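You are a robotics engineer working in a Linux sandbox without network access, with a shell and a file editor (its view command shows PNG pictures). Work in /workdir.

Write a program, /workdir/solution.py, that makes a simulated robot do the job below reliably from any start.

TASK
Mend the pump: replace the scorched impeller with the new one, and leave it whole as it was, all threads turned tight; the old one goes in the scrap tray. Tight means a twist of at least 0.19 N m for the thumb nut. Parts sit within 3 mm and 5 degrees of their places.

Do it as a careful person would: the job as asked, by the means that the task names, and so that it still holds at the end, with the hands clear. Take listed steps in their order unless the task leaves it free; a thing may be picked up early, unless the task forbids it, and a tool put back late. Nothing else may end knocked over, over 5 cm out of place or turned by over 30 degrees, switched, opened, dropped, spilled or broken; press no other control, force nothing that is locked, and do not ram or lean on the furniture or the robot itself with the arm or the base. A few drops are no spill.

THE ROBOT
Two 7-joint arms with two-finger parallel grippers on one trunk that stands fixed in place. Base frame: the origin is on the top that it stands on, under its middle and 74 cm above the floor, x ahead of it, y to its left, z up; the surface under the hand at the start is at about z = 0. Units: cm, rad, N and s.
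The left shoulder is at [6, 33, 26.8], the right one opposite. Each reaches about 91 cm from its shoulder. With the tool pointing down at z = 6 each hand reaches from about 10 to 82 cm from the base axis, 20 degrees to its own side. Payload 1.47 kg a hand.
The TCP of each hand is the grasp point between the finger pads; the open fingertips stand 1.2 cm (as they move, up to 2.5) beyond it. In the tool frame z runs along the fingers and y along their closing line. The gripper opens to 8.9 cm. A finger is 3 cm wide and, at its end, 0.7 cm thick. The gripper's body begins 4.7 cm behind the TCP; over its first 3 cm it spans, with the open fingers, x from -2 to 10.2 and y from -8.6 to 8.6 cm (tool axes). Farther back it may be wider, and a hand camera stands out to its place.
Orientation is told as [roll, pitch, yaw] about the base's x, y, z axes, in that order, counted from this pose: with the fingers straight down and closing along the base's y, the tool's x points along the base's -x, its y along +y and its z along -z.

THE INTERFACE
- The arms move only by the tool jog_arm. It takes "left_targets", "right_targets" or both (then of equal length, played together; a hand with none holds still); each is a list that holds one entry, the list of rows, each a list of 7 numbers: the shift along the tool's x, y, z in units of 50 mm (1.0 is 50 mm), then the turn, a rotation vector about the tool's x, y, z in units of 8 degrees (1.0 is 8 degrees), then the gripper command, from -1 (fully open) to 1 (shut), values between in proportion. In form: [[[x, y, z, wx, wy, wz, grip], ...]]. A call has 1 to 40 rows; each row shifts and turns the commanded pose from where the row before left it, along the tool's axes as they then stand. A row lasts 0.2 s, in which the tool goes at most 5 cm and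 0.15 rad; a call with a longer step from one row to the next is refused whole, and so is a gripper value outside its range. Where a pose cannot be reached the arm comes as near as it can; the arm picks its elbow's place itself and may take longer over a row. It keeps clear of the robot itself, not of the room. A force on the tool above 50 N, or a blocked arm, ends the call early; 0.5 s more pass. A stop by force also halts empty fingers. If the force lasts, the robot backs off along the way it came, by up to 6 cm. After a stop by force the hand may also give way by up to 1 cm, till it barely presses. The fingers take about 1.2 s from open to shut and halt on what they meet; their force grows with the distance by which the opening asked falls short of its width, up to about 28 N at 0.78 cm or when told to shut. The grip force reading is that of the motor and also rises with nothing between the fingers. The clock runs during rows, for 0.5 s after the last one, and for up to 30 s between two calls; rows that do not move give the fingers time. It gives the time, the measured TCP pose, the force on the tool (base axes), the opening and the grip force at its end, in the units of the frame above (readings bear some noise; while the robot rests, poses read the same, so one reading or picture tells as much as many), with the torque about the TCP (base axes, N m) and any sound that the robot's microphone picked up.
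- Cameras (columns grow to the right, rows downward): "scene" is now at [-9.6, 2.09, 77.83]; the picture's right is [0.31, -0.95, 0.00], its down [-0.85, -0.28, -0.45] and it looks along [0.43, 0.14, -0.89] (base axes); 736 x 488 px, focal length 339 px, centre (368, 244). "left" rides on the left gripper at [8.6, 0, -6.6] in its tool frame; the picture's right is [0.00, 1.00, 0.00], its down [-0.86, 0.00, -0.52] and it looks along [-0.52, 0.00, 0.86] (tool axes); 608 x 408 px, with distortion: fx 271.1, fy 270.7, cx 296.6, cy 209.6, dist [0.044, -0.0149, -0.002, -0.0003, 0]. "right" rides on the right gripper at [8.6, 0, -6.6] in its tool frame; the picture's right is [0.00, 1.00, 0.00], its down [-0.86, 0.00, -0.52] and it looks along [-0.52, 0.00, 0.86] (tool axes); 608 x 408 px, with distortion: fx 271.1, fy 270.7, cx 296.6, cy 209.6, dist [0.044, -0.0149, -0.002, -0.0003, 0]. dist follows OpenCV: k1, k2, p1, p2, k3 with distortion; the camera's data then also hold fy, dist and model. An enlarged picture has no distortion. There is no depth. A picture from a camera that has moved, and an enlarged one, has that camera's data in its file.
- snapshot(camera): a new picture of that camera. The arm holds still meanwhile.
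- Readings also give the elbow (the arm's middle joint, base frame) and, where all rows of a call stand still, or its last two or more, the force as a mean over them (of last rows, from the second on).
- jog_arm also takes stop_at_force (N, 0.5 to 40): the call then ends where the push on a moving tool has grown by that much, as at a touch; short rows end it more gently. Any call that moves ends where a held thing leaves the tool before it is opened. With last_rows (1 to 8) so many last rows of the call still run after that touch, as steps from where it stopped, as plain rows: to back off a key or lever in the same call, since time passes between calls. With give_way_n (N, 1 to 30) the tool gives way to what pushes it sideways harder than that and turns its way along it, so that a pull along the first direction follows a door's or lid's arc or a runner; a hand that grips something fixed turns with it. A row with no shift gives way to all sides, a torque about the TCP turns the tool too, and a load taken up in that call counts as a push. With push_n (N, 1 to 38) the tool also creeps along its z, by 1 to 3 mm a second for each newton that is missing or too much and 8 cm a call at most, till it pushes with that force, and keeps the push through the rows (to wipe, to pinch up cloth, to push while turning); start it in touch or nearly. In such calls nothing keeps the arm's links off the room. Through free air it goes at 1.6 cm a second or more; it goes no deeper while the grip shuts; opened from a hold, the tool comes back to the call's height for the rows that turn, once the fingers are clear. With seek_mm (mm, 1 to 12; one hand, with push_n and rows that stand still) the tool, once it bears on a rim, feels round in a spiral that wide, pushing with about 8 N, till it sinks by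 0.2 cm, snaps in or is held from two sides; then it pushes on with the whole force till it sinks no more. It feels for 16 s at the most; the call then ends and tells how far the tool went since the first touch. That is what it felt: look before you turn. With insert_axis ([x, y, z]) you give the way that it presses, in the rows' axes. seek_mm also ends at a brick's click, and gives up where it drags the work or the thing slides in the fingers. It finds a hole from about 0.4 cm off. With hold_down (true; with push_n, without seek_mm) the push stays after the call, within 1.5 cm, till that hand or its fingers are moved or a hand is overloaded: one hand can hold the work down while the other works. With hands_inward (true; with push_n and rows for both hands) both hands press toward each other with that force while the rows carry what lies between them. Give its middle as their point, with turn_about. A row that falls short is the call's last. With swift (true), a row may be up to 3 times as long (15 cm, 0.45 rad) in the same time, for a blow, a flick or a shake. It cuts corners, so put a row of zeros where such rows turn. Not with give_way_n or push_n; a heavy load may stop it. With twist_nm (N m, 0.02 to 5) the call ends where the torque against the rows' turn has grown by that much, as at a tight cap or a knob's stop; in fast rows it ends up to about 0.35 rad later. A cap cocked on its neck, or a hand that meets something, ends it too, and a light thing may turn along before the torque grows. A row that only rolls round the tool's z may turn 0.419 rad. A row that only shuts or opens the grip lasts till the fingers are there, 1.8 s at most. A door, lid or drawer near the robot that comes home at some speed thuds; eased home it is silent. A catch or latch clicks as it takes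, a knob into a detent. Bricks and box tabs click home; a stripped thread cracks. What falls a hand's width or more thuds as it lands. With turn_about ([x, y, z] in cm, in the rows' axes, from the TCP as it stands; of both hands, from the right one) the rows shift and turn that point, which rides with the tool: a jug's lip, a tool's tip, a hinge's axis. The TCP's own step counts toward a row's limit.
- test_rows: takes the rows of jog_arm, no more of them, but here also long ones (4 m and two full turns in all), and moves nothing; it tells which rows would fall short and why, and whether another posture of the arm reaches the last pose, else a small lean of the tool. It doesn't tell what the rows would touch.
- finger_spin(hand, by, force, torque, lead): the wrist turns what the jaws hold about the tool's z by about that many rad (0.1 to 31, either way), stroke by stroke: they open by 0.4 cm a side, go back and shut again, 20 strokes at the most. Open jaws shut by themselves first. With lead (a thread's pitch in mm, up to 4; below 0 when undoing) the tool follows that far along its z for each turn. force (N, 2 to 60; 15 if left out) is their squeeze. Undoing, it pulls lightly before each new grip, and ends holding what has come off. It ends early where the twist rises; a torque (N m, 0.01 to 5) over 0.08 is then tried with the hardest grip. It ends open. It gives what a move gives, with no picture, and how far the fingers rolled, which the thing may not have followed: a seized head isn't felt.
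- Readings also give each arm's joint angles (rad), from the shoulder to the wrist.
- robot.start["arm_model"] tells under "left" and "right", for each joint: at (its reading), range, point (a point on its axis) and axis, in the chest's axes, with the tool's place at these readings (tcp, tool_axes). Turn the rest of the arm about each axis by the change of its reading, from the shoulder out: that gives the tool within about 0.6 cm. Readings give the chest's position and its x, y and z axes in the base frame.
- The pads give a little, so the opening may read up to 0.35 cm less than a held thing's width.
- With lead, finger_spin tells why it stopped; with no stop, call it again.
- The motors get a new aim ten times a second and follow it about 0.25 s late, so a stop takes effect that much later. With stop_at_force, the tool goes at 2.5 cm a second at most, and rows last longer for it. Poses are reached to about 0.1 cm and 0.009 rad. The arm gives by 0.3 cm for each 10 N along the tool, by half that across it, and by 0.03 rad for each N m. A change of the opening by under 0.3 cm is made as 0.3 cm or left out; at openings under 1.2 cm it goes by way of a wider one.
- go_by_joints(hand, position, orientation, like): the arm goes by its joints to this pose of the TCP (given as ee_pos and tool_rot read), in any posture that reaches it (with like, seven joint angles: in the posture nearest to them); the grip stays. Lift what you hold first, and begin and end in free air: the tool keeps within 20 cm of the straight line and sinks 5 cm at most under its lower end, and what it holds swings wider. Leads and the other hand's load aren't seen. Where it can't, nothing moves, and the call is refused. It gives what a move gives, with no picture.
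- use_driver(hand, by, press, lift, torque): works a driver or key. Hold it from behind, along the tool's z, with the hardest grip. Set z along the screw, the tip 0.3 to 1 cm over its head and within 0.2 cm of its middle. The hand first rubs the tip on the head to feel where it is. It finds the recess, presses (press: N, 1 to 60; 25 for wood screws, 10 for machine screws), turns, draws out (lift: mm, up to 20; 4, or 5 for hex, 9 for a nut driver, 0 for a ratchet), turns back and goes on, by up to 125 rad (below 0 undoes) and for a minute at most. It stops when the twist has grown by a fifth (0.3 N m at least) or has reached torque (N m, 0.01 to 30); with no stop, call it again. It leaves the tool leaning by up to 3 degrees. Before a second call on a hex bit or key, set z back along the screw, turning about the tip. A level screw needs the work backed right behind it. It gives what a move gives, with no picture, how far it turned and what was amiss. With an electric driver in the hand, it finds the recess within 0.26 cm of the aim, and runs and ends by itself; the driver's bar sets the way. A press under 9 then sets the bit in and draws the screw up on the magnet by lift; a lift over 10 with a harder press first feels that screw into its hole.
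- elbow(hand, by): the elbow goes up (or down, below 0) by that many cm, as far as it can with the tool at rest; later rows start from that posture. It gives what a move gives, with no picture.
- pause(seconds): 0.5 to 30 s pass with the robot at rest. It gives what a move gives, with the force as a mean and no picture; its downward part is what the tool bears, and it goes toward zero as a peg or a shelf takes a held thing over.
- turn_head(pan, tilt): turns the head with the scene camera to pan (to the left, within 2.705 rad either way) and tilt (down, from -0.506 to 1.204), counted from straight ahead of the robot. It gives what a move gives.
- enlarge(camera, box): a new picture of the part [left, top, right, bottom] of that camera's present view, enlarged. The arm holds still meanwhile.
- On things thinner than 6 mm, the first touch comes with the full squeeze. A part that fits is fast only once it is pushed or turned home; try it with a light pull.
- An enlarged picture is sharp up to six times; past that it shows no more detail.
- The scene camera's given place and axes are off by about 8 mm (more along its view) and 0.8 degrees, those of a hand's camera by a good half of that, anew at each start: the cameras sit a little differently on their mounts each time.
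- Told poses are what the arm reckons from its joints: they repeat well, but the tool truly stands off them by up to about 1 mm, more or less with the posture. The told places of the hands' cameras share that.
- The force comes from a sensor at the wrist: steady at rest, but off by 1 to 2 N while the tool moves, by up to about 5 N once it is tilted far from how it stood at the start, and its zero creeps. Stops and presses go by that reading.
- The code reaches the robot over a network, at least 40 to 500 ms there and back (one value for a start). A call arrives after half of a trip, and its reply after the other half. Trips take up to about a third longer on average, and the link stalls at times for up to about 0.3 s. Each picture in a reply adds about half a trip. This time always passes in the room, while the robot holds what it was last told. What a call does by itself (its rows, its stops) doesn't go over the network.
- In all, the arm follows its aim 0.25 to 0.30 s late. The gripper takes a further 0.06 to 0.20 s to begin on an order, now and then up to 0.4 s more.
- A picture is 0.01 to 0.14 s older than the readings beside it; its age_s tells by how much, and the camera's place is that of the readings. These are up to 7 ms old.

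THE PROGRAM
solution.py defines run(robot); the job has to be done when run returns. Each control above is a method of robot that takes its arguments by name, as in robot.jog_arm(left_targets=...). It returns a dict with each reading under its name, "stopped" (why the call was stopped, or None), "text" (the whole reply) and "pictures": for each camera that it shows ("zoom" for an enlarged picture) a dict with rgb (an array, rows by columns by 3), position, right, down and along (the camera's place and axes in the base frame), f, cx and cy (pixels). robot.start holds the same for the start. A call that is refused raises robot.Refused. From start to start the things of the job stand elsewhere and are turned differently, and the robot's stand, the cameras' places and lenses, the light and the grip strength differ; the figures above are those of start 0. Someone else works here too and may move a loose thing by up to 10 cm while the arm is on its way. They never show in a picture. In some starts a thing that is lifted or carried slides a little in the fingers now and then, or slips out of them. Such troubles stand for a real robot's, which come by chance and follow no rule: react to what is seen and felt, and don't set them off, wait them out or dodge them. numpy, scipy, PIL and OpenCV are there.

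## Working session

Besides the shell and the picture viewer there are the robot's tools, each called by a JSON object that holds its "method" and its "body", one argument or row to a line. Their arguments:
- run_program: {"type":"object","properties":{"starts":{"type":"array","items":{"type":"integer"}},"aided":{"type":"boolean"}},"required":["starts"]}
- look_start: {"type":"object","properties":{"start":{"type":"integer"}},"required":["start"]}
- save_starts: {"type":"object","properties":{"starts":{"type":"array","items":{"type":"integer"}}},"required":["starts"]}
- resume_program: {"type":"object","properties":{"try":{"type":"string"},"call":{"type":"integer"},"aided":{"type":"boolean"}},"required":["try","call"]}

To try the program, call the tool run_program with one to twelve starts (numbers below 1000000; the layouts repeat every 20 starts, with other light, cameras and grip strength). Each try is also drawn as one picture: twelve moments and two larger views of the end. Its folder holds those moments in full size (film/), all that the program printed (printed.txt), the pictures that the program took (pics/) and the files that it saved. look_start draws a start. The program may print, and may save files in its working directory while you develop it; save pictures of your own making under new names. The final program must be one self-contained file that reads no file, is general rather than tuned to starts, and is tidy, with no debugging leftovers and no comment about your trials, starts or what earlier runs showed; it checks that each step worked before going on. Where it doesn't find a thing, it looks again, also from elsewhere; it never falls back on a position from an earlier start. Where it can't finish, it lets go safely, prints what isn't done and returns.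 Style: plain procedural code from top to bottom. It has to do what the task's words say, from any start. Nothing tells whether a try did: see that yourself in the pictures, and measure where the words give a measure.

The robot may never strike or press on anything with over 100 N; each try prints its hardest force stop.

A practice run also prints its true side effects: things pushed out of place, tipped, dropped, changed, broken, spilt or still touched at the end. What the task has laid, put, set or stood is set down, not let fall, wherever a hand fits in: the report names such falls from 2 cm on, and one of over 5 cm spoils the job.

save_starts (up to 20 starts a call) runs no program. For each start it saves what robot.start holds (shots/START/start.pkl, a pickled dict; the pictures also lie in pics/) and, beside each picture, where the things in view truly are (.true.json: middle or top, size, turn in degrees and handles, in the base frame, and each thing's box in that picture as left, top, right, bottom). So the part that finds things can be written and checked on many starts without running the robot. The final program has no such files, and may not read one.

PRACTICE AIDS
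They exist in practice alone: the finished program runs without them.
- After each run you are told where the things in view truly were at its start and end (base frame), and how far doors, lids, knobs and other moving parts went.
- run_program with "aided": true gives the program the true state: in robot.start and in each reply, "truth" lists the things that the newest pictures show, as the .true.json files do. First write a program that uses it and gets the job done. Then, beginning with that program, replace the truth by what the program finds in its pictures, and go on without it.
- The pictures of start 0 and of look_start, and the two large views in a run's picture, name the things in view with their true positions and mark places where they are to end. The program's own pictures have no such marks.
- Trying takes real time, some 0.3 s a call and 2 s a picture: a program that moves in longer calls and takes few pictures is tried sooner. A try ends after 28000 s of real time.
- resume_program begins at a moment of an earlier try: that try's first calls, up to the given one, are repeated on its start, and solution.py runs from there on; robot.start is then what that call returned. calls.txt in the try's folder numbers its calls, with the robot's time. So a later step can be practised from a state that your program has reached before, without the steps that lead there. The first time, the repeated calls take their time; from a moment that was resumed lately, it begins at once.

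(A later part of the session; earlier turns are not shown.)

```bash
cd /workdir; cat dev/src/60_pump.py dev/src/70_run.py
```

```text
# ---------------------------------------------------------------- work on the pump

def find_pump(job):
    """Finds the pump, then measures it and the right hand's camera from several sides."""
    rest(job, "left")
    for view in views_around(job):
        found = spot_pump(job, view)
        if found is None:
            continue
        rest(job, "left")
        get_to(job, "right", at_height(found[0], 33), -90)
        close = spot_pump(job, survey(job, "right"))
        if close is None:
            continue
        middle, views = close[0], []
        for shift, yaw in (([0, 0, 27], -90), ([0, -6.5, 20], -90), ([5, 0, 19], -90),
                           ([0, 0, 18.5], -170), ([0, 0, 18.5], -255)):
            move(job, "right", middle + shift, tool_axes(yaw))
            views.append(look(job, "right", middle + [0, 0, 12], 20 if shift[2] > 25 else 14))
        values, share = fit_pump(job, views, *close)
        trace("pump", values, share)
        if share > 0.5:
            break
    else:
        raise Unfinished("the pump was not found")
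    job.mount["right"] = values[:6]
    job.pump.place = at_height(values[6:8], 0)
    if view.camera == "scene":
        job.mount["scene"][:3] += view.axes.T @ (job.pump.place - found[0])
    for part in job.parts:
        part.home = at_height(job.pump.place, part.kind.seat)
    for nut, angle in zip(job.nuts, values[8:]):
        nut.home = nut.home + STUD_RADIUS * heading(angle)
    for part in job.parts:
        part.place = part.home if part.where == "pump" else None
    for view in views:
        add_to_map(job, view)
    view = survey(job, "scene")
    job.new.place = next(iter(spot_part(job, view, job.new.kind)), None)
    add_to_map(job, view)


def hover_over_home(job, part, yaw=None):
    if yaw is None:
        yaw = choose_yaw(job, "right", part, [(part.home, job.pump, 0, 0)])
    if yaw is None or not get_to(job, "right", part.home + [0, 0, part.kind.grasp + 6], yaw):
        raise Unfinished(f"the {part.name}'s place on the pump is out of reach")


def is_home(job, part):
    """Seen at a slant from over its place, a part that sits too high seems shifted.
    A nut counts as home anywhere along its thread."""
    pose, share = fit_standing(job, look_at(job, "right", part, part.home, 1.0), part, part.home, 1.0)
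    return share > 0.5 and apart(pose[:3], part.home) < (0.8 if part.kind is NUT else 0.25) and abs(pose[3]) < 4


def note_in_pump(job, part, fitted):
    vars(part).update(resting(part.home), where="pump" if fitted else "bench")


def find_dropped(job):
    """Opens the empty hand and sees whether the part has dropped back into its place or elsewhere."""
    hand, part = job.held
    print(f"The {part.name} has slipped out of the hand.")
    place = job.aim[hand][0]
    let_go(job, hand, part)
    vars(part).update(resting(on_floor(job, place)), where="bench")
    if hand == "right" and apart(place, part.home) < 10 and hover(job, part.home, hand) == hand and is_home(job, part):
        note_in_pump(job, part, True)
        return
    locate(job, part, hand)


def lift_off(job, part):
    """Draws the held part up off its shaft or studs."""
    top = at_height(job.aim["right"][0], part.kind.rim + part.kind.grasp + 1.2)
    for _ in range(3):
        if not move(job, "right", top, step=0.4, stop_at_force=12):
            note_in_pump(job, part, False)
            return True
        ease_sideways(job)
    return False


def force(job):
    return np.array(job.now["right_wrist_force"], float)


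def ease_sideways(job):
    """Shifts the hand by as much as the side force bends the arm."""
    move(job, "right", job.aim["right"][0] + np.clip(0.015 * at_height(force(job), 0), -0.15, 0.15))


def take_from_pump(job, part):
    rest(job, "left")
    job.opening["right"] = part.kind.opening
    for _ in range(3):
        hover_over_home(job, part)
        if is_home(job, part) and close_on(job, "right", part):
            if not lift_off(job, part):
                raise Unfinished(f"the {part.name} is stuck in the pump")
            return
    raise Unfinished(f"the {part.name} could not be taken off the pump")


def remove(job, part):
    """Takes a nut, the cover or the bush off the pump and stands it on the bench.
    One that has slipped stays where it lies, unless it is in the way there."""
    if part.where == "bench":
        if part.place[2] < TRAY.floor / 2 and apart(part.place, job.pump.place) > PUMP.reach + part.kind.reach:
            return
        take_from_bench(job, part, "right")
    elif part.kind is NUT:
        undo_nut(job, part)
    else:
        take_from_pump(job, part)
    set_aside(job, "right", part, ["right"])


def measure_hold(job, part):
    """Sees how far the part has slid down in the fingers, and how the cover is turned in them.
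    False if it doesn't look upright."""
    place, axes = measured_pose(job, "right")
    yaw, mount, keyed = tool_angles(axes)[0], job.mount["right"], part is job.cover
    base, points = place + axes @ part.offset, outline_of(job, part)
    view = look(job, "right", base + [0, 0, part.kind.height * 0.6], 2 * part.kind.reach + 3)
    poses = [pose_at(base + [0, 0, z], yaw + part.turn) for z in np.arange(-0.88, 0.21, 0.04)]
    pose = best_match(view, mount, points[:len(part.kind.rings)], poses, 0)
    if keyed:
        pose = best_match(view, mount, points[-3:], [pose + pose_at(yaw=turn) for turn in np.arange(-20, 20, 0.5)], 0)
    pose, share = fit_pose(job, view, points, pose, 0.05, 0.3, 3 * keyed)
    trace("hold", part.name, axes.T @ (pose[:3] - base), wrap(pose[3] - yaw - part.turn), share)
    if share > 0.5:
        part.offset = part.offset + axes.T @ (pose[:3] - base) * [keyed, 0, 1]
        part.turn = pose[3] - yaw
    return share > 0.5


def held_base(job, part):
    place, axes = measured_pose(job, "right")
    return place + axes @ part.offset


def aim_held(job, part, base, axes):
    """Brings the held part's underside to base, correcting by the measured pose."""
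    move(job, "right", base - axes @ part.offset, axes, step=0.5, stop_at_force=5)
    error = at_height(base - held_base(job, part), 0)
    if np.linalg.norm(error) > 0.06:
        move(job, "right", job.aim["right"][0] + error)


def slide_on(job, part, yaw, depth):
    """Lowers the held part over its shaft or studs down to that height, feeling for the way in."""
    kind = part.kind
    if not get_to(job, "right", at_height(part.home, kind.rim + kind.grasp + 3), yaw):
        return False
    for x, y in FEEL_AROUND:
        if not measure_hold(job, part) and (x or y):
            break
        axes = tool_axes(-part.turn if part is job.cover else yaw)
        aim_held(job, part, at_height(part.home, kind.rim + 0.8) + axes @ [x, y, 0], axes)
        move(job, "right", job.aim["right"][0] - [0, 0, kind.rim + 1.3 - depth], step=0.1, stop_at_force=3)
        slack = 0.25
        trace("down", part.name, (x, y), at_height(held_base(job, part) - part.home, held_base(job, part)[2] - depth), force(job))
        if held_base(job, part)[2] > depth + slack:
            if "it sank" in (jog(job, "right", still_rows(job, "right", 10), push_n=6, seek_mm=3) or ""):
                slack = 0.5
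            job.aim["right"] = measured_pose(job, "right")
            trace("seek", slack, at_height(held_base(job, part) - part.home, held_base(job, part)[2] - depth), force(job))
        base = held_base(job, part)
        if base[2] < depth + slack and apart(base, part.home) < 0.5:
            note_in_pump(job, part, True)
            return True
        if not lift_off(job, part):
            raise Unfinished(f"the {part.name} is stuck in the pump")
    return False


def refit(job, part):
    """Puts the new impeller, the bush or the cover into its place on the pump."""
    for _ in range(5):
        if part.where == "pump":
            return
        take_from_bench(job, part, "right")
        yaw = -part.turn if part is job.cover else choose_yaw(job, "right", part, [(part.home, job.pump, 0, 0)])
        if yaw is None or not slide_on(job, part, yaw, part.kind.seat):
            set_aside(job, "right", part, ["right"])
            continue
        let_go(job, "right", part)
        hover_over_home(job, part, yaw)
        note_in_pump(job, part, is_home(job, part))
    raise Unfinished(f"the {part.name} would not go into its place")


# ---------------------------------------------------------------- the thumb nuts

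def stroke_range(job, nut):
    """The least and the most yaw of the widest arc through which the hand can turn this nut."""
    if nut.arc is None:
        job.opening["right"] = nut.kind.opening
        place = nut.home + [0, 0, nut.kind.grasp]
        first = polar(job, "right", place)[1] - 180 - MAX_SWING
        yaws = [yaw for yaw in first + np.arange(0, 2 * MAX_SWING + 1, 20)
                if clearance(job, place, tool_axes(yaw), nut.kind.opening, job.pump) > 0.5
                and can_reach(job, "right", route(job, "right", place, yaw))]
        arc = max(np.split(yaws, np.flatnonzero(np.diff(yaws) > 21) + 1), key=len)
        if len(arc) < 5:
            raise Unfinished(f"the hand has no room to turn the {nut.name}")
        nut.arc = arc[0] + 8, arc[-1] - 8
        trace("arc", nut.name, nut.arc)
    return nut.arc


def roll_to(job, nut, yaw):
    """Rows that roll the hand over this nut to that yaw."""
    return roll_rows(job, "right", present_swing(job, "right") - swing_at(job, "right", nut.home, yaw))


def turn_nut(job, nut, yaw, **options):
    """Rolls the held nut to that yaw and counts how far it has risen on its thread."""
    swing = present_swing(job, "right")
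    stopped = jog(job, "right", roll_to(job, nut, yaw), **options)
    nut.rise += THREAD_PITCH * (present_swing(job, "right") - swing) / 360
    return stopped


def regrip(job, nut, yaw):
    """Lets go of the nut, rolls back to that yaw and grips again.
    Gives the wrist's upward force and twist with nothing held."""
    job.opening["right"] = nut.kind.opening
    place = nut.home + [0, 0, nut.kind.grasp + np.clip(nut.rise, 0, THREAD_START - nut.kind.seat)]
    upright = rows_through(job, "right", [(place, tool_axes(tool_angles(job.aim["right"][1])[0]))])
    jog(job, "right", still_rows(job, "right", 1) + upright + roll_to(job, nut, yaw))
    unloaded = force(job)[2], job.now["right_torque"][2]
    set_fingers(job, "right", 0)
    return unloaded


def turn_slowly(job, unloaded, limit, angle):
    """Turns the held nut in small steps, by that angle at most, till its twist at rest reaches
    the limit. Gives the twists felt."""
    twists = [0.0, 0.0]
    for _ in range(0, int(angle), 3):
        jog(job, "right", roll_rows(job, "right", 3) + still_rows(job, "right", 1))
        twists.append(job.now["right_torque"][2] - unloaded)
        if twists[-1] >= limit:
            break
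    trace("twists", np.array(twists[2:]))
    return twists


def is_on_thread(job, unloaded):
    """Tries the held nut with a light pull."""
    place, axes = job.aim["right"]
    pull = rows_through(job, "right", [(place + [0, 0, 0.45], axes)], step=0.25)
    jog(job, "right", pull + still_rows(job, "right", 2))
    trace("pull", force(job), unloaded)
    if force(job)[2] - unloaded > -3.5:
        return False
    move(job, "right", place)
    return True


def grip_nut(job, nut, yaw):
    """Takes hold of a nut on its stud. Gives the wrist's upward force and twist with nothing held."""
    job.opening["right"] = nut.kind.opening
    for _ in range(3):
        hover_over_home(job, nut, yaw)
        unloaded = force(job)[2], job.now["right_torque"][2]
        if close_on(job, "right", nut):
            return unloaded
    raise Unfinished(f"the {nut.name} could not be gripped")


def undo_nut(job, nut):
    """Ends with the nut in the hand, clear of its stud."""
    rest(job, "left")
    least, most = stroke_range(job, nut)
    unloaded = grip_nut(job, nut, (least + most) / 2)[0]
    for _ in range(int(14 * 360 / (most - least))):
        turn_nut(job, nut, most)
        if not is_on_thread(job, unloaded) and lift_off(job, nut):
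            trace("undone", nut.name, nut.rise)
            nut.offset = np.array([0, 0, nut.kind.grasp])
            return
        unloaded = regrip(job, nut, least)[0]
    raise Unfinished(f"the {nut.name} does not come off")


def start_nut(job, nut, yaw):
    """Ends with the nut in the hand, resting on the start of its thread."""
    for _ in range(5):
        take_from_bench(job, nut, "right")
        if slide_on(job, nut, yaw, THREAD_START):
            move(job, "right", job.aim["right"][0] - [0, 0, 0.1])
            nut.rise = THREAD_START - nut.kind.seat
            return
        set_aside(job, "right", nut, ["right"])
    raise Unfinished(f"the {nut.name} would not go onto its stud")


def gets_snug(job, nut):
    """Turns the held nut down, stroke by stroke, till it bears on something."""
    least, most = stroke_range(job, nut)
    for _ in range(int(14 * 360 / (most - least))):
        stopped = turn_nut(job, nut, least, twist_nm=SNUG)
        trace("stroke", nut.rise, force(job), job.now["right_torque"], stopped and stopped[:50])
        unloaded = regrip(job, nut, most)[1]
        if stopped and turn_slowly(job, unloaded, SNUG, 24)[-1] >= SNUG:
            return True
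    return False


def run_nut_down(job, nut):
    """A nut that gets snug before it has gone most of its thread is taken off and started anew."""
    yaw = np.mean(stroke_range(job, nut))
    for _ in range(3):
        if nut.where == "pump":
            grip_nut(job, nut, yaw)
        else:
            start_nut(job, nut, yaw)
        snug = gets_snug(job, nut)
        let_go(job, "right", nut)
        trace("snug", snug, nut.rise)
        if snug and nut.rise < 0.27:
            return
        remove(job, nut)
    raise Unfinished(f"the {nut.name} does not run down onto the cover")


def tighten_nut(job, nut):
    """Turns the nut till the wrist feels that it is tight."""
    least, most = stroke_range(job, nut)
    for _ in range(4):
        unloaded = grip_nut(job, nut, (least + most) / 2)[1]
        twists = turn_slowly(job, unloaded, TIGHT, min((most - least) / 2, 90))
        let_go(job, "right", nut)
        if twists[-1] >= TIGHT or sorted(twists)[-2] >= TIGHT_ENOUGH:
            print(f"The {nut.name} is tight at {max(twists):.2f} N m.")
            return
    raise Unfinished(f"the {nut.name} does not get tight")


# ---------------------------------------------------------------- the scrap tray

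def find_tray(job):
    job.tray.place = None
    if not any(job.tray.place is not None for _ in views_around(job)):
        raise Unfinished("the scrap tray was not found")


def way_into_tray(job, hand):
    """A place on the tray's floor, with a yaw and a lean, that this hand can reach; or None."""
    corners = [job.tray.place + 2.2 * heading(job.tray.yaw + turn) for turn in (45, 135, 225, 315)]
    handiest = min(corners, key=lambda corner: abs(polar(job, hand, corner)[0] - 45))
    for base, lean in ((job.tray.place, 0), (handiest, 0), (handiest, 15)):
        base = on_floor(job, base)
        yaw = choose_yaw(job, hand, job.old, [(base, job.old, 0, lean)])
        if yaw is not None:
            return base, yaw, lean
    return None


def lies_in_tray(job, hand, part):
    """Looks into the tray from above, and notes it if the part is there."""
    move(job, hand, at_height(job.aim[hand][0], max(job.aim[hand][0][2], TRAVEL_HEIGHT)))
    if any(outside_tray(job, place) < -1 for place in spot_part(job, survey(job, hand), part.kind)):
        part.where = "tray"
    return part.where == "tray"


def scrap(job, part):
    """Lays the old impeller in the tray; what the right hand can't reach, the left one takes over.
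    If it has slipped into the tray where no hand gets at it, it stays there."""
    if job.tray.place is None:
        find_tray(job)
    if part.where == "pump":
        take_from_pump(job, part)
    wanted = "right" if polar(job, "right", job.tray.place)[0] < 60 else "left"
    for _ in range(6):
        if job.held is None:
            try:
                take_from_bench(job, part, wanted)
            except Unfinished:
                hand = job.held is None and hover(job, job.tray.place, wanted)
                if hand and lies_in_tray(job, hand, part):
                    return
                raise
        hand = job.held[0]
        way = way_into_tray(job, hand)
        if way is None:
            set_aside(job, hand, part, HANDS)
            wanted = OTHER[hand]
            continue
        base, yaw, lean = way
        get_to(job, hand, at_height(base, 18), yaw, lean)
        expected, view = job.tray.place, survey(job, hand)
        trace("tray", hand, way, job.tray.place, colour_share(job, view, "gold", base, 2.5))
        if apart(job.tray.place, expected) > 1.5:
            continue
        if colour_share(job, view, "gold", base, 2.5) < 0.8:
            set_aside(job, hand, part, HANDS)
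            find_tray(job)
        elif set_down(job, hand, part, base, yaw, lean) and lies_in_tray(job, hand, part):
            return
    raise Unfinished("the old impeller could not be laid in the tray")


# ---------------------------------------------------------------- the job

def new_part(name, kind, where):
    """where: pump, tray, or bench for one that is loose. home: its place in the pump.
    offset, turn and gripped_width tell how it sits in the hand; arc and rise are a nut's."""
    part = SimpleNamespace(name=name, kind=kind, where=where, home=None, offset=None, turn=0.0,
                           gripped_width=0.0, arc=None, rise=0.0, **resting((0, 0, 0)))
    part.place = None
    return part


def new_job(robot):
    job = SimpleNamespace(
        robot=robot, now=dict(robot.start), held=None, bumps=0, wood={},
        bare=np.zeros(BENCH.shape[:2], bool), room=np.zeros(BENCH.shape[:2]), headroom=np.zeros(BENCH.shape[:2]),
        mount={camera: np.zeros(6) for camera in (*HANDS, "scene")},
        pump=SimpleNamespace(place=None, kind=PUMP), tray=SimpleNamespace(place=None, yaw=0.0),
        nuts=[new_part(f"{order} thumb nut", NUT, "pump") for order in ("first", "second", "third")],
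        cover=new_part("cover", COVER, "pump"), bush=new_part("thrust bush", BUSH, "pump"),
        old=new_part("old impeller", OLD_IMPELLER, "pump"), new=new_part("new impeller", NEW_IMPELLER, "bench"))
    job.parts = [*job.nuts, job.cover, job.bush, job.old, job.new]
    models = robot.start["arm_model"]
    job.first_pose = {hand: measured_pose(job, hand) for hand in HANDS}
    job.first_view = {camera: make_view(camera, picture) for camera, picture in robot.start["pictures"].items()}
    job.aim = dict(job.first_pose)
    job.opening = {hand: FULL_OPENING for hand in HANDS}
    job.shoulder = {hand: np.array(models[hand]["point"][0][:2], float) for hand in HANDS}
    job.wrist_sense = {hand: np.sign(models[hand]["axis"][6][2]) for hand in HANDS}
    return job


def carry_out(job, step, *parts):
    """Does a step. After a slip it finds the part and takes the step up again."""
    for _ in range(12):
        try:
            return step(job, *parts)
        except Slipped:
            find_dropped(job)
    raise Unfinished("the part keeps slipping out of the hand")


def put_away(job, hand, part):
    """Sets the held part on a free spot or, where there is none, on whatever is under it."""
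    try:
        set_aside(job, hand, part, [hand])
    except Unfinished:
        if job.held:
            move(job, hand, at_height(job.aim[hand][0], 2), step=0.5, stop_at_force=3)


def clear_hands(job):
    """Lets go of what a hand still holds, on the pump or on the bench, and moves both arms away."""
    troubles = Unfinished, Slipped, job.robot.Refused
    if job.held and job.held[1].where == "bench":
        with contextlib.suppress(*troubles):
            put_away(job, *job.held)
    if job.held:
        with contextlib.suppress(*troubles):
            let_go(job, *job.held)
    for hand in HANDS:
        try:
            rest(job, hand)
        except troubles as trouble:
            print(f"The {hand} arm stays where it is: {trouble}")


def list_steps(job):
    return [("find the pump", find_pump),
            *[(f"take off the {part.name}", remove, part) for part in (*job.nuts, job.cover, job.bush)],
            ("lay the old impeller in the scrap tray", scrap, job.old),
            *[(f"fit the {part.name}", refit, part) for part in (job.new, job.bush, job.cover)],
            *[(f"run the {nut.name} down", run_nut_down, nut) for nut in job.nuts],
            *[(f"tighten the {nut.name}", tighten_nut, nut) for nut in job.nuts]]


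def run(robot):
    job = new_job(robot)
    steps = list_steps(job)
    for index, (_, step, *parts) in enumerate(steps):
        try:
            carry_out(job, step, *parts)
        except (Unfinished, robot.Refused) as trouble:
            print(f"Stopped: {trouble}. Not done: " + "; ".join(name for name, *_ in steps[index:]) + ".")
            break
    else:
        print("The pump is mended and the old impeller lies in the scrap tray.")
    clear_hands(job)
```

```bash
cd /workdir; cat dev/mkdev.sh dev/tail.py dev/stress.py dev/L dev/T dev/resume.sh; ls; ls -d runs/* 2>/dev/null | tail -5
```

```text
#!/bin/sh
cd /workdir; cat dev/src/*.py dev/tail.py $1 > solution.py; python -c "import solution" && wc -l solution.py


# ---- development only
import zlib, base64, builtins, pickle, re, traceback
np.set_printoptions(precision=2, suppress=True, linewidth=250)
_J = {}
def trace(*a):
    job = _J.get('job')
    with open('log.txt', 'a') as f:
        builtins.print(f"[{_J.get('n',0)} {job.now['time']:.0f}s]" if job else '', *[round(x, 2) if isinstance(x, float) else x for x in a], file=f)
def print(*a):
    trace('PRINT', *a)
    if not re.search('is tight at', a[0]): builtins.print(*[str(x)[:160] for x in a])
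_call = call
def call(job, control, **k):
    _J['n'] = _J.get('n', 0) + 1
    r = _call(job, control, **k)
    if r.get('stopped') and not re.search('by as much as was asked|torque grew|it sank', r['stopped']): trace('STOP', r['stopped'][:200])
    for l in r.get('text', '').split('\n'):
        if re.search('sound|thud|crack|click|heard|short', l): trace('TEXT', l[:200])
    return r
_can = can_reach
def can_reach(*a):
    _J['t'] = _J.get('t', 0) + 1; _J['n'] = _J.get('n', 0) + 1
    return _can(*a)
_new_job = new_job
def new_job(robot):
    if 'RESUME' in globals():
        d = pickle.loads(zlib.decompress(base64.b64decode(RESUME[1]))); _J['n'] = d.pop('n')
        _J['job'] = SimpleNamespace(robot=robot, **d)
        for part in d['parts']:
            part.kind = next(k for k in (NUT, COVER, BUSH, NEW_IMPELLER, OLD_IMPELLER) if k.colour == part.kind.colour and k.seat == part.kind.seat)
            for k, v in vars(new_part('', NUT, '')).items():
                if not hasattr(part, k): setattr(part, k, v)
        d['pump'].kind = PUMP; _J['job'].bumps = 0
        if 'headroom' not in d: _J['job'].headroom = d['room']
    else: _J['job'] = _new_job(robot)
    return _J['job']
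_list = list_steps
def list_steps(job):
    def w(i, name, f):
        def g(job, *p):
            trace('=====', i, name, 'tests', _J.get('t', 0))
            d = {k: v for k, v in vars(job).items() if k != 'robot'}
            d['now'] = {k: v for k, v in job.now.items() if k != 'pictures'}; d['n'] = _J.get('n', 0)
            d['first_view'] = {c: SimpleNamespace(**{**vars(v), 'rgb': np.zeros(v.rgb.shape[:2], bool)}) for c, v in job.first_view.items()}
            again = _J.setdefault('again', {}); again[i] = again.get(i, -1) + 1
            open(f'state{i}' + 'r' * again[i] + '.pkl', 'wb').write(zlib.compress(pickle.dumps(d)))
            try:
                if job.held and 'RESUME' in globals() and not _J.get('res'): _J['res'] = 1; find_dropped(job)
                return f(job, *p)
            except (Unfinished, Slipped, job.robot.Refused): raise
            except Exception: trace(traceback.format_exc()); raise
        return g
    return [(n, w(i, n, f), *p) for i, (n, f, *p) in enumerate(_list(job))][RESUME[0] if 'RESUME' in globals() else 0:globals().get('UNTIL', 99)]
_look = look
def look(*a):
    v = _look(*a); _J['pic'] = _J['n']; return v
_fd = find_dropped
def find_dropped(job):
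    trace('SLIP at', job.aim[job.held[0]][0], 'width', job.now[job.held[0] + '_width'])
    d = {k: v for k, v in vars(job).items() if k != 'robot'}
    d['now'] = {k: v for k, v in job.now.items() if k != 'pictures'}; d['n'] = _J.get('n', 0)
    d['first_view'] = {c: SimpleNamespace(**{**vars(v), 'rgb': np.zeros(v.rgb.shape[:2], bool)}) for c, v in job.first_view.items()}
    open(f'stateslip{d["n"]}.pkl', 'wb').write(zlib.compress(pickle.dumps(d)))
    part = job.held[1]
    _fd(job)
    trace('FOUND', part.name, part.where, part.place, part.tilt)
# ---- stress test: lets parts go in mid-carry
import random
_jog = jog
_ST = {}
def jog(job, hand, rows, **o):
    if job.held and job.held[0] == hand and not o:
        part = job.held[1]
        rng = _ST.setdefault('rng', random.Random(int(job.first_view['scene'].origin[0] * 1000) + SEED))
        key = 'nut' if part.kind is NUT else part.name.split()[-1]
        if _ST.get(part.name, 0) < MAXDROP and not part.tilt:
            for k, row in enumerate(rows):
                if rng.random() < np.linalg.norm(row[:3]) * 5 / STRESS[key]:
                    _ST[part.name] = _ST.get(part.name, 0) + 1
                    k = max(k - 1, 0)
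                    job.opening[hand] = min(part.gripped_width + 1.2, 8.9)
                    g = grip_command(job.opening[hand])
                    _jog(job, hand, rows[:k] + [r[:6] + [g] for r in rows[k:k + 3]])
                    trace('INJECT', part.name)
                    raise Slipped
    return _jog(job, hand, rows, **o)
#!/bin/sh
grep -v -E '\] (pull|arc|undone|stroke|twists) ' /workdir/runs/$1*/log.txt | sed -E 's/ +/ /g; s/thumb //; s/np.float64//g' | cut -c1-${2:-140}
#!/bin/sh
# log after the last slip
/workdir/dev/L $1 ${3:-125} | tac | sed '/SLIP/q' | tac | grep -v ' down \[\|shape 0.78\|has slipped' | head -${2:-14}
#!/bin/sh
# resume.sh rundir state step [until]
cd /workdir; python - "$@" <<'P' > /tmp/res.py
import sys,base64,zlib,pickle
b=open(f'/workdir/runs/{sys.argv[1]}/state{sys.argv[2]}.pkl','rb').read()
print(f'RESUME=({sys.argv[3]},{base64.b64encode(b)!r})')
if len(sys.argv)>4: print('UNTIL='+sys.argv[4])
print('resume at call',pickle.loads(zlib.decompress(b))['n'],file=sys.stderr)
P
dev/mkdev.sh /tmp/res.py
dev
pics
runs
shots
solution.py
start0
runs/046_start617
runs/046_start618
runs/046_start619
runs/046_start620
runs/046_start621
```

```bash
cd /workdir; dev/mkdev.sh; rm -rf dev/src_v47; cp -r dev/src dev/src_v47; df -h /workdir | tail -1
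```

```text
1701 solution.py
/dev/vda        252G  5.6G   76G   7% /
```

{"method": "run_program", "body": {
  "starts": [700,701,702,703,704,705,706,707,708,709]
}}

```text
start 700: the program ran to its end; ended at 1295 s after 712 calls; force stops 0; side effects: none; picture: runs/047_start700/film.png
truly, at the start (base frame, cm): new impeller middle [24.5, 10.9, 1.8], turned -118.0 degrees; pump cover middle [19.6, 2.6, 11.4], turned -90.0 degrees; thumb nut middle [23.7, 3.0, 11.3], turned -90.0 degrees; thumb nut middle [16.3, 7.7, 11.3], turned -90.0 degrees; thumb nut middle [15.5, -1.3, 11.3], turned -90.0 degrees; scrap top [25.6, 27.4, 0.4], turned -99.0 degrees; pump leaflet middle [51.0, 6.3, 13.3], turned -81.0 degrees; copper elbow middle [36.5, 50.0, 1.4], turned 130.0 degrees; masking tape middle [56.0, 42.0, 1.3], turned -65.0 degrees; scrap tray middle [25.6, 27.4, 1.3], turned -99.0 degrees
truly, at the end (base frame, cm): pump cover middle [19.6, 2.5, 11.4], turned -90.0 degrees; thumb nut middle [23.7, 3.0, 11.3], turned -157.0 degrees; thumb nut middle [16.3, 7.7, 11.3], turned -159.0 degrees; thumb nut middle [15.5, -1.3, 11.3], turned 10.0 degrees; scorched impeller middle [25.5, 27.4, 2.2], turned -73.0 degrees; scrap top [25.6, 27.4, 0.4], turned -99.0 degrees; tool box lid middle [55.4, -46.0, 16.7], turned to -0.0 degrees (shut 0.0, open 105.0); tool box middle [55.5, -46.0, 6.2], turned -88.0 degrees; chiller plate middle [25.5, -51.4, 1.5], turned 0.0 degrees
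truly, parts that move: tool box lid turns from 0 (shut) to 105 (open) degrees: -0 at the start, -0 to -0 on the way, -0 at the end
The pump is mended and the old impeller lies in the scrap tray.

start 701: the program ran to its end; ended at 1101 s after 652 calls; force stops 0; side effects: none; picture: runs/047_start701/film.png
truly, at the start (base frame, cm): new impeller middle [15.2, 11.1, 1.8], turned 125.0 degrees; pump cover middle [24.6, 7.5, 11.4], turned -90.0 degrees; thumb nut middle [28.7, 8.0, 11.3], turned -90.0 degrees; thumb nut middle [21.3, 12.7, 11.3], turned -90.0 degrees; thumb nut middle [20.5, 3.7, 11.3], turned -90.0 degrees; scrap top [32.5, 25.7, 0.4], turned 125.0 degrees; pump leaflet middle [62.5, 5.7, 13.3], turned -89.0 degrees; scrap tray middle [32.5, 25.7, 1.3], turned 125.0 degrees; copper elbow middle [41.5, 55.0, 1.4], turned 130.0 degrees; masking tape middle [61.0, 47.0, 1.3], turned -65.0 degrees
truly, at the end (base frame, cm): pump cover middle [24.6, 7.6, 11.4], turned -90.0 degrees; thumb nut middle [28.7, 8.0, 11.3], turned -113.0 degrees; thumb nut middle [21.3, 12.7, 11.3], turned -121.0 degrees; thumb nut middle [20.5, 3.7, 11.3], turned -146.0 degrees; scorched impeller middle [32.1, 25.5, 2.2], turned -91.0 degrees; scrap top [32.5, 25.7, 0.4], turned 125.0 degrees; tool box lid middle [60.4, -41.0, 16.7], turned to -0.0 degrees (shut 0.0, open 105.0); tool box middle [60.5, -41.0, 6.2], turned -88.0 degrees; chiller plate middle [30.5, -46.4, 1.5], turned 0.0 degrees; chiller plate middle [30.5, -54.6, 1.5], turned 0.0 degrees
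truly, parts that move: tool box lid turns from 0 (shut) to 105 (open) degrees: -0 at the start, -0 to -0 on the way, -0 at the end
The third thumb nut has slipped out of the hand.
The third thumb nut has slipped out of the hand.
The pump is mended and the old impeller lies in the scrap tray.

start 702: the program ran to its end; ended at 1011 s after 541 calls; force stops 0; side effects: none; picture: runs/047_start702/film.png
truly, at the start (base frame, cm): new impeller middle [18.8, -7.3, 1.8], turned -146.0 degrees; thrust bush middle [28.5, 8.0, 10.8], turned -90.0 degrees; pump cover middle [29.6, 7.5, 11.4], turned -90.0 degrees; thumb nut middle [33.7, 8.0, 11.3], turned -90.0 degrees; thumb nut middle [26.3, 12.7, 11.3], turned -90.0 degrees; thumb nut middle [25.5, 3.7, 11.3], turned -90.0 degrees; scrap top [29.0, 26.5, 0.4], turned -86.0 degrees; pump leaflet middle [63.7, 11.9, 13.3], turned -94.0 degrees; scrap tray middle [29.0, 26.5, 1.3], turned -86.0 degrees
truly, at the end (base frame, cm): new impeller middle [28.5, 8.0, 8.4], turned -148.0 degrees; thrust bush middle [28.5, 7.9, 10.8], turned -17.0 degrees; pump cover middle [29.7, 7.5, 11.4], turned -90.0 degrees; thumb nut middle [33.7, 8.0, 11.3], turned -133.0 degrees; thumb nut middle [26.3, 12.7, 11.3], turned 148.0 degrees; thumb nut middle [25.5, 3.7, 11.3], turned -135.0 degrees; scorched impeller middle [29.3, 26.6, 2.2], turned -38.0 degrees; scrap top [29.0, 26.5, 0.4], turned -86.0 degrees; tool box lid middle [65.4, -41.0, 16.7], turned to -0.0 degrees (shut 0.0, open 105.0); chiller plate middle [35.5, -46.4, 1.5], turned 0.0 degrees; tool box middle [65.5, -41.0, 6.2], turned -88.0 degrees; chiller plate middle [35.5, -54.6, 1.5], turned 0.0 degrees
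truly, parts that move: tool box lid turns from 0 (shut) to 105 (open) degrees: -0 at the start, -0 to -0 on the way, -0 at the end
The pump is mended and the old impeller lies in the scrap tray.

start 703: the program ran to its end; ended at 1004 s after 537 calls; force stops 0; side effects: none; picture: runs/047_start703/film.png
truly, at the start (base frame, cm): new impeller middle [12.8, -3.8, 1.8], turned -109.0 degrees; thrust bush middle [28.5, 8.0, 10.8], turned -90.0 degrees; pump cover middle [29.6, 7.5, 11.4], turned -90.0 degrees; thumb nut middle [33.7, 8.0, 11.3], turned -90.0 degrees; thumb nut middle [26.3, 12.7, 11.3], turned -90.0 degrees; thumb nut middle [25.5, 3.7, 11.3], turned -90.0 degrees; scorched impeller middle [28.5, 8.0, 8.4], turned -90.0 degrees; scrap top [20.8, 33.6, 0.4], turned -105.0 degrees; copper elbow middle [46.5, 55.0, 1.4], turned 130.0 degrees; pump leaflet middle [54.4, 4.0, 13.3], turned -95.0 degrees; scrap tray middle [20.8, 33.6, 1.3], turned -105.0 degrees
truly, at the end (base frame, cm): pump cover middle [29.6, 7.5, 11.4], turned -91.0 degrees; thumb nut middle [33.7, 8.0, 11.3], turned -167.0 degrees; thumb nut middle [26.3, 12.7, 11.3], turned -96.0 degrees; thumb nut middle [25.5, 3.7, 11.3], turned -150.0 degrees; scorched impeller middle [21.3, 33.6, 2.2], turned 16.0 degrees; scrap top [20.8, 33.6, 0.4], turned -105.0 degrees; tool box lid middle [65.4, -41.0, 16.7], turned to -0.0 degrees (shut 0.0, open 105.0); chiller plate middle [35.5, -46.4, 1.5], turned 0.0 degrees; tool box middle [65.5, -41.0, 6.2], turned -88.0 degrees; chiller plate middle [35.5, -54.6, 1.5], turned 0.0 degrees
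truly, parts that move: tool box lid turns from 0 (shut) to 105 (open) degrees: -0 at the start, -0 to -0 on the way, -0 at the end
The pump is mended and the old impeller lies in the scrap tray.

start 704: the program ran to its end; ended at 1508 s after 913 calls; force stops 0; side effects: none; picture: runs/047_start704/film.png
truly, at the start (base frame, cm): new impeller middle [23.8, 3.8, 1.8], turned 110.0 degrees; thrust bush middle [23.5, 23.0, 10.8], turned -90.0 degrees; pump cover middle [24.6, 22.5, 11.4], turned -90.0 degrees; thumb nut middle [28.7, 23.0, 11.3], turned -90.0 degrees; thumb nut middle [21.3, 27.7, 11.3], turned -90.0 degrees; thumb nut middle [20.5, 18.7, 11.3], turned -90.0 degrees; scrap top [22.1, 46.8, 0.4], turned -115.0 degrees; pump leaflet middle [48.8, 25.9, 13.3], turned -84.0 degrees; scrap tray middle [22.1, 46.8, 1.3], turned -115.0 degrees; copper elbow middle [41.5, 70.0, 1.4], turned 130.0 degrees
truly, at the end (base frame, cm): pump cover middle [24.6, 22.6, 11.4], turned -90.0 degrees; thumb nut middle [28.7, 23.0, 11.3], turned -140.0 degrees; thumb nut middle [21.3, 27.7, 11.3], turned 116.0 degrees; thumb nut middle [20.5, 18.7, 11.3], turned -75.0 degrees; scorched impeller middle [22.4, 46.1, 2.2], turned 35.0 degrees; scrap top [22.1, 46.8, 0.4], turned -115.0 degrees; tool box lid middle [60.4, -26.0, 16.7], turned to -0.0 degrees (shut 0.0, open 105.0); chiller plate middle [30.5, -31.4, 1.5], turned 0.0 degrees; chiller plate middle [30.5, -39.6, 1.5], turned 0.0 degrees; tool box middle [60.5, -26.0, 6.2], turned -88.0 degrees; plate rest middle [30.5, -43.7, 0.6], turned -90.0 degrees
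truly, parts that move: tool box lid turns from 0 (shut) to 105 (open) degrees: -0 at the start, -0 to -0 on the way, -0 at the end
The old impeller has slipped out of the hand.
The new impeller has slipped out of the hand.
The pump is mended and the old impeller lies in the scrap tray.

start 705: the program ran to its end; ended at 1404 s after 707 calls; force stops 0; side effects: none; picture: runs/047_start705/film.png
truly, at the start (base frame, cm): new impeller middle [35.5, -6.3, 1.8], turned -60.0 degrees; thrust bush middle [23.5, 23.0, 10.8], turned -90.0 degrees; pump cover middle [24.6, 22.6, 11.4], turned -90.0 degrees; thumb nut middle [28.7, 23.0, 11.3], turned -90.0 degrees; thumb nut middle [21.3, 27.7, 11.3], turned -90.0 degrees; thumb nut middle [20.5, 18.7, 11.3], turned -90.0 degrees; scrap top [21.6, 48.6, 0.4], turned -108.0 degrees; tool box lid middle [60.4, -26.0, 16.7], turned to -0.0 degrees (shut 0.0, open 105.0); pump leaflet middle [55.1, 20.0, 13.3], turned -104.0 degrees; scrap tray middle [21.6, 48.6, 1.3], turned -108.0 degrees; tool box middle [60.5, -26.0, 6.2], turned -88.0 degrees
truly, at the end (base frame, cm): new impeller middle [23.5, 23.0, 8.4], turned -29.0 degrees; thrust bush middle [23.5, 23.0, 10.8], turned -73.0 degrees; pump cover middle [24.6, 22.6, 11.4], turned -90.0 degrees; thumb nut middle [28.7, 23.0, 11.3], turned 133.0 degrees; thumb nut middle [21.3, 27.7, 11.3], turned -58.0 degrees; thumb nut middle [20.5, 18.7, 11.3], turned -17.0 degrees; scorched impeller middle [21.5, 47.6, 2.2], turned 156.0 degrees; scrap top [21.6, 48.6, 0.4], turned -108.0 degrees; tool box lid middle [60.4, -26.0, 16.7], turned to -0.0 degrees (shut 0.0, open 105.0); chiller plate middle [30.5, -31.4, 1.5], turned 0.0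 degrees; chiller plate middle [30.5, -39.6, 1.5], turned 0.0 degrees; tool box middle [60.5, -26.0, 6.2], turned -88.0 degrees; plate rest middle [30.5, -43.7, 0.6], turned -90.0 degrees
truly, parts that move: tool box lid turns from 0 (shut) to 105 (open) degrees: -0 at the start, -0 to -0 on the way, -0 at the end
The third thumb nut has slipped out of the hand.
The third thumb nut has slipped out of the hand.
The pump is mended and the old impeller lies in the scrap tray.

start 706: the program ran to its end; ended at 1091 s after 531 calls; force stops 0; side effects: none; picture: runs/047_start706/film.png
truly, at the start (base frame, cm): new impeller middle [16.3, -11.7, 1.8], turned -115.0 degrees; pump cover middle [24.6, 2.5, 11.4], turned -90.0 degrees; thumb nut middle [28.7, 3.0, 11.3], turned -90.0 degrees; thumb nut middle [21.3, 7.7, 11.3], turned -90.0 degrees; thumb nut middle [20.5, -1.3, 11.3], turned -90.0 degrees; scrap top [19.0, 17.6, 0.4], turned -8.0 degrees; pump leaflet middle [55.3, 5.9, 13.3], turned -107.0 degrees; scrap tray middle [19.0, 17.6, 1.3], turned -8.0 degrees
truly, at the end (base frame, cm): pump cover middle [24.6, 2.6, 11.4], turned -90.0 degrees; thumb nut middle [28.7, 3.0, 11.3], turned -142.0 degrees; thumb nut middle [21.3, 7.7, 11.3], turned -45.0 degrees; thumb nut middle [20.5, -1.3, 11.3], turned 70.0 degrees; scorched impeller middle [19.1, 17.7, 2.2], turned -64.0 degrees; scrap top [19.0, 17.6, 0.4], turned -8.0 degrees; tool box lid middle [60.4, -46.0, 16.7], turned to -0.0 degrees (shut 0.0, open 105.0); tool box middle [60.5, -46.0, 6.2], turned -88.0 degrees; chiller plate middle [30.5, -51.4, 1.5], turned 0.0 degrees
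truly, parts that move: tool box lid turns from 0 (shut) to 105 (open) degrees: -0 at the start, -0 to -0 on the way, -0 at the end
The pump is mended and the old impeller lies in the scrap tray.

start 707: the program ran to its end; ended at 1124 s after 596 calls; force stops 0; side effects: none; picture: runs/047_start707/film.png
truly, at the start (base frame, cm): new impeller middle [21.8, -9.5, 1.8], turned 154.0 degrees; thrust bush middle [18.5, 3.0, 10.8], turned -90.0 degrees; pump cover middle [19.6, 2.6, 11.4], turned -90.0 degrees; thumb nut middle [23.7, 3.0, 11.3], turned -90.0 degrees; thumb nut middle [16.3, 7.7, 11.3], turned -90.0 degrees; thumb nut middle [15.5, -1.3, 11.3], turned -90.0 degrees; scrap top [31.3, 30.8, 0.4], turned -83.0 degrees; pump leaflet middle [54.1, 1.3, 13.3], turned -91.0 degrees; scrap tray middle [31.3, 30.8, 1.3], turned -83.0 degrees
truly, at the end (base frame, cm): new impeller middle [18.5, 3.0, 8.4], turned 169.0 degrees; thrust bush middle [18.5, 3.0, 10.8], turned -89.0 degrees; pump cover middle [19.6, 2.6, 11.4], turned -89.0 degrees; thumb nut middle [23.7, 3.0, 11.3], turned -26.0 degrees; thumb nut middle [16.3, 7.7, 11.3], turned -60.0 degrees; thumb nut middle [15.5, -1.3, 11.3], turned -21.0 degrees; scorched impeller middle [31.3, 30.5, 2.2], turned -78.0 degrees; scrap top [31.3, 30.8, 0.4], turned -83.0 degrees; tool box lid middle [55.4, -46.0, 16.7], turned to -0.0 degrees (shut 0.0, open 105.0); tool box middle [55.5, -46.0, 6.2], turned -88.0 degrees; chiller plate middle [25.5, -51.4, 1.5], turned 0.0 degrees
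truly, parts that move: tool box lid turns from 0 (shut) to 105 (open) degrees: -0 at the start, -0 to -0 on the way, -0 at the end
The cover has slipped out of the hand.
The pump is mended and the old impeller lies in the scrap tray.

start 708: the program ran to its end; ended at 915 s after 535 calls; force stops 0; side effects: none; picture: runs/047_start708/film.png
truly, at the start (base frame, cm): new impeller middle [22.1, -0.4, 1.8], turned 117.0 degrees; pump cover middle [24.6, 12.5, 11.4], turned -90.0 degrees; thumb nut middle [28.7, 13.0, 11.3], turned -90.0 degrees; thumb nut middle [21.3, 17.7, 11.3], turned -90.0 degrees; thumb nut middle [20.5, 8.7, 11.3], turned -90.0 degrees; scrap top [28.7, 29.5, 0.4], turned -159.0 degrees; pump leaflet middle [52.9, 16.9, 13.3], turned -104.0 degrees; copper elbow middle [41.5, 60.0, 1.4], turned 130.0 degrees; tool box lid middle [60.4, -36.0, 16.7], turned to -0.0 degrees (shut 0.0, open 105.0)
truly, at the end (base frame, cm): pump cover middle [24.6, 12.6, 11.4], turned -91.0 degrees; thumb nut middle [28.7, 13.0, 11.3], turned -124.0 degrees; thumb nut middle [21.3, 17.7, 11.3], turned -68.0 degrees; thumb nut middle [20.5, 8.7, 11.3], turned -133.0 degrees; scorched impeller middle [28.8, 29.2, 2.2], turned -89.0 degrees; scrap top [28.7, 29.5, 0.4], turned -159.0 degrees; tool box lid middle [60.4, -36.0, 16.7], turned to -0.0 degrees (shut 0.0, open 105.0); tool box middle [60.5, -36.0, 6.2], turned -88.0 degrees; chiller plate middle [30.5, -41.4, 1.5], turned 0.0 degrees; chiller plate middle [30.5, -49.6, 1.5], turned 0.0 degrees; plate rest middle [30.5, -53.7, 0.6], turned -90.0 degrees
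truly, parts that move: tool box lid turns from 0 (shut) to 105 (open) degrees: -0 at the start, -0 to -0 on the way, -0 at the end
The pump is mended and the old impeller lies in the scrap tray.

start 709: the program ran to its end; ended at 1261 s after 627 calls; force stops 0; side effects: none; picture: runs/047_start709/film.png
truly, at the start (base frame, cm): new impeller middle [36.7, -4.7, 1.8], turned 89.0 degrees; thrust bush middle [28.5, 8.0, 10.8], turned -90.0 degrees; pump cover middle [29.6, 7.5, 11.4], turned -90.0 degrees; thumb nut middle [33.7, 8.0, 11.3], turned -90.0 degrees; thumb nut middle [26.3, 12.7, 11.3], turned -90.0 degrees; thumb nut middle [25.5, 3.7, 11.3], turned -90.0 degrees; scorched impeller middle [28.5, 8.0, 8.4], turned -90.0 degrees; scrap top [33.3, 43.9, 0.4], turned -96.0 degrees; scrap tray middle [33.3, 43.9, 1.3], turned -96.0 degrees; pump leaflet middle [54.1, 12.3, 13.3], turned -91.0 degrees; copper elbow middle [46.5, 55.0, 1.4], turned 130.0 degrees
truly, at the end (base frame, cm): new impeller middle [28.5, 8.0, 8.4], turned 107.0 degrees; pump cover middle [29.6, 7.5, 11.4], turned -90.0 degrees; thumb nut middle [33.7, 8.0, 11.3], turned -99.0 degrees; thumb nut middle [26.3, 12.7, 11.3], turned -95.0 degrees; thumb nut middle [25.5, 3.7, 11.3], turned -135.0 degrees; scorched impeller middle [32.2, 44.2, 2.2], turned -167.0 degrees; scrap top [33.3, 43.9, 0.4], turned -96.0 degrees; tool box lid middle [65.4, -41.0, 16.7], turned to -0.0 degrees (shut 0.0, open 105.0); chiller plate middle [35.5, -46.4, 1.5], turned 0.0 degrees; tool box middle [65.5, -41.0, 6.2], turned -88.0 degrees; chiller plate middle [35.5, -54.6, 1.5], turned 0.0 degrees
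truly, parts that move: tool box lid turns from 0 (shut) to 105 (open) degrees: -0 at the start, -0 to -0 on the way, -0 at the end
The pump is mended and the old impeller lies in the scrap tray.
```

```bash
cd /workdir; for s in 700 701 702 703 704 705 706 707 708 709; do echo "== $s"; grep -E 'STOP|TEXT|SLIP|FOUND|tight at' runs/047_start$s/log.txt | grep -v 'push on the tool\|grown by\|grew' | sed -E 's/ +/ /g; s/thumb //; s/PRINT The //' | cut -c1-150 | head -14; done
```

```text
== 700
[567 1093s] first nut is tight at 0.25 N m.
[641 1193s] second nut is tight at 0.27 N m.
[710 1289s] third nut is tight at 0.28 N m.
== 701
[218 353s] STOP stopped in row 5 (right hand): the held thing left the tool; the commanded pose is now the measured one
[218 353s] TEXT heard: thud
[218 353s] SLIP at [34.62 3.53 12.45] width 0.0
[233 362s] FOUND third nut bench [31.47 6.14 0. ] 0
[494 830s] STOP stopped in row 4 (right hand): the held thing left the tool; the commanded pose is now the measured one
[494 830s] SLIP at [41.34 15.19 10.55] width 0.0
[505 836s] FOUND third nut bench [36.91 10.75 0. ] 180
[623 1061s] first nut is tight at 0.30 N m.
[633 1075s] second nut is tight at 0.30 N m.
[650 1096s] third nut is tight at 0.31 N m.
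== 702
[514 967s] first nut is tight at 0.39 N m.
[528 987s] second nut is tight at 0.30 N m.
[539 1003s] third nut is tight at 0.29 N m.
== 703
[513 967s] first nut is tight at 0.32 N m.
[522 980s] second nut is tight at 0.35 N m.
[535 998s] third nut is tight at 0.30 N m.
== 704
[413 649s] STOP stopped in row 6 (left hand): the held thing left the tool; the commanded pose is now the measured one
[413 649s] SLIP at [27.75 7.69 10.45] width 1.24
[424 656s] FOUND old impeller bench [26.65 0.22 0. ] 0
[463 718s] STOP stopped in row 5 (right hand): the held thing left the tool; the commanded pose is now the measured one
[463 718s] SLIP at [23.35 4.08 10.72] width 3.19
[474 725s] FOUND new impeller bench [26.94 -3.73 0. ] 180
[882 1461s] first nut is tight at 0.29 N m.
[900 1485s] second nut is tight at 0.34 N m.
[911 1502s] third nut is tight at 0.36 N m.
== 705
[536 1078s] STOP stopped in row 9 (right hand): the held thing left the tool; the commanded pose is now the measured one
[536 1078s] SLIP at [31.78 17.73 13.45] width 0.0
[551 1090s] FOUND third nut bench [31.24 13.68 0. ] 90
[589 1164s] STOP stopped in row 9 (right hand): the held thing left the tool; the commanded pose is now the measured one
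[589 1164s] SLIP at [26.65 3.88 10.06] width 0.0
[595 1170s] FOUND third nut bench [27.14 3.62 0. ] 90
[679 1355s] first nut is tight at 0.36 N m.
[689 1373s] second nut is tight at 0.35 N m.
[705 1396s] third nut is tight at 0.30 N m.
== 706
[506 1050s] first nut is tight at 0.28 N m.
[514 1063s] second nut is tight at 0.29 N m.
[529 1086s] third nut is tight at 0.32 N m.
== 707
[362 639s] STOP stopped in row 12 (right hand): the held thing left the tool; the commanded pose is now the measured one
[362 639s] SLIP at [20.01 -0.97 17.59] width 0.0
[377 657s] FOUND cover bench [ 22.01 -10.92 0. ] 0
[573 1085s] first nut is tight at 0.29 N m.
[585 1104s] second nut is tight at 0.28 N m.
[594 1119s] third nut is tight at 0.30 N m.
== 708
[507 874s] first nut is tight at 0.29 N m.
[523 893s] second nut is tight at 0.28 N m.
[533 906s] third nut is tight at 0.28 N m.
== 709
[604 1218s] first nut is tight at 0.40 N m.
[617 1237s] second nut is tight at 0.32 N m.
[625 1252s] third nut is tight at 0.30 N m.
```

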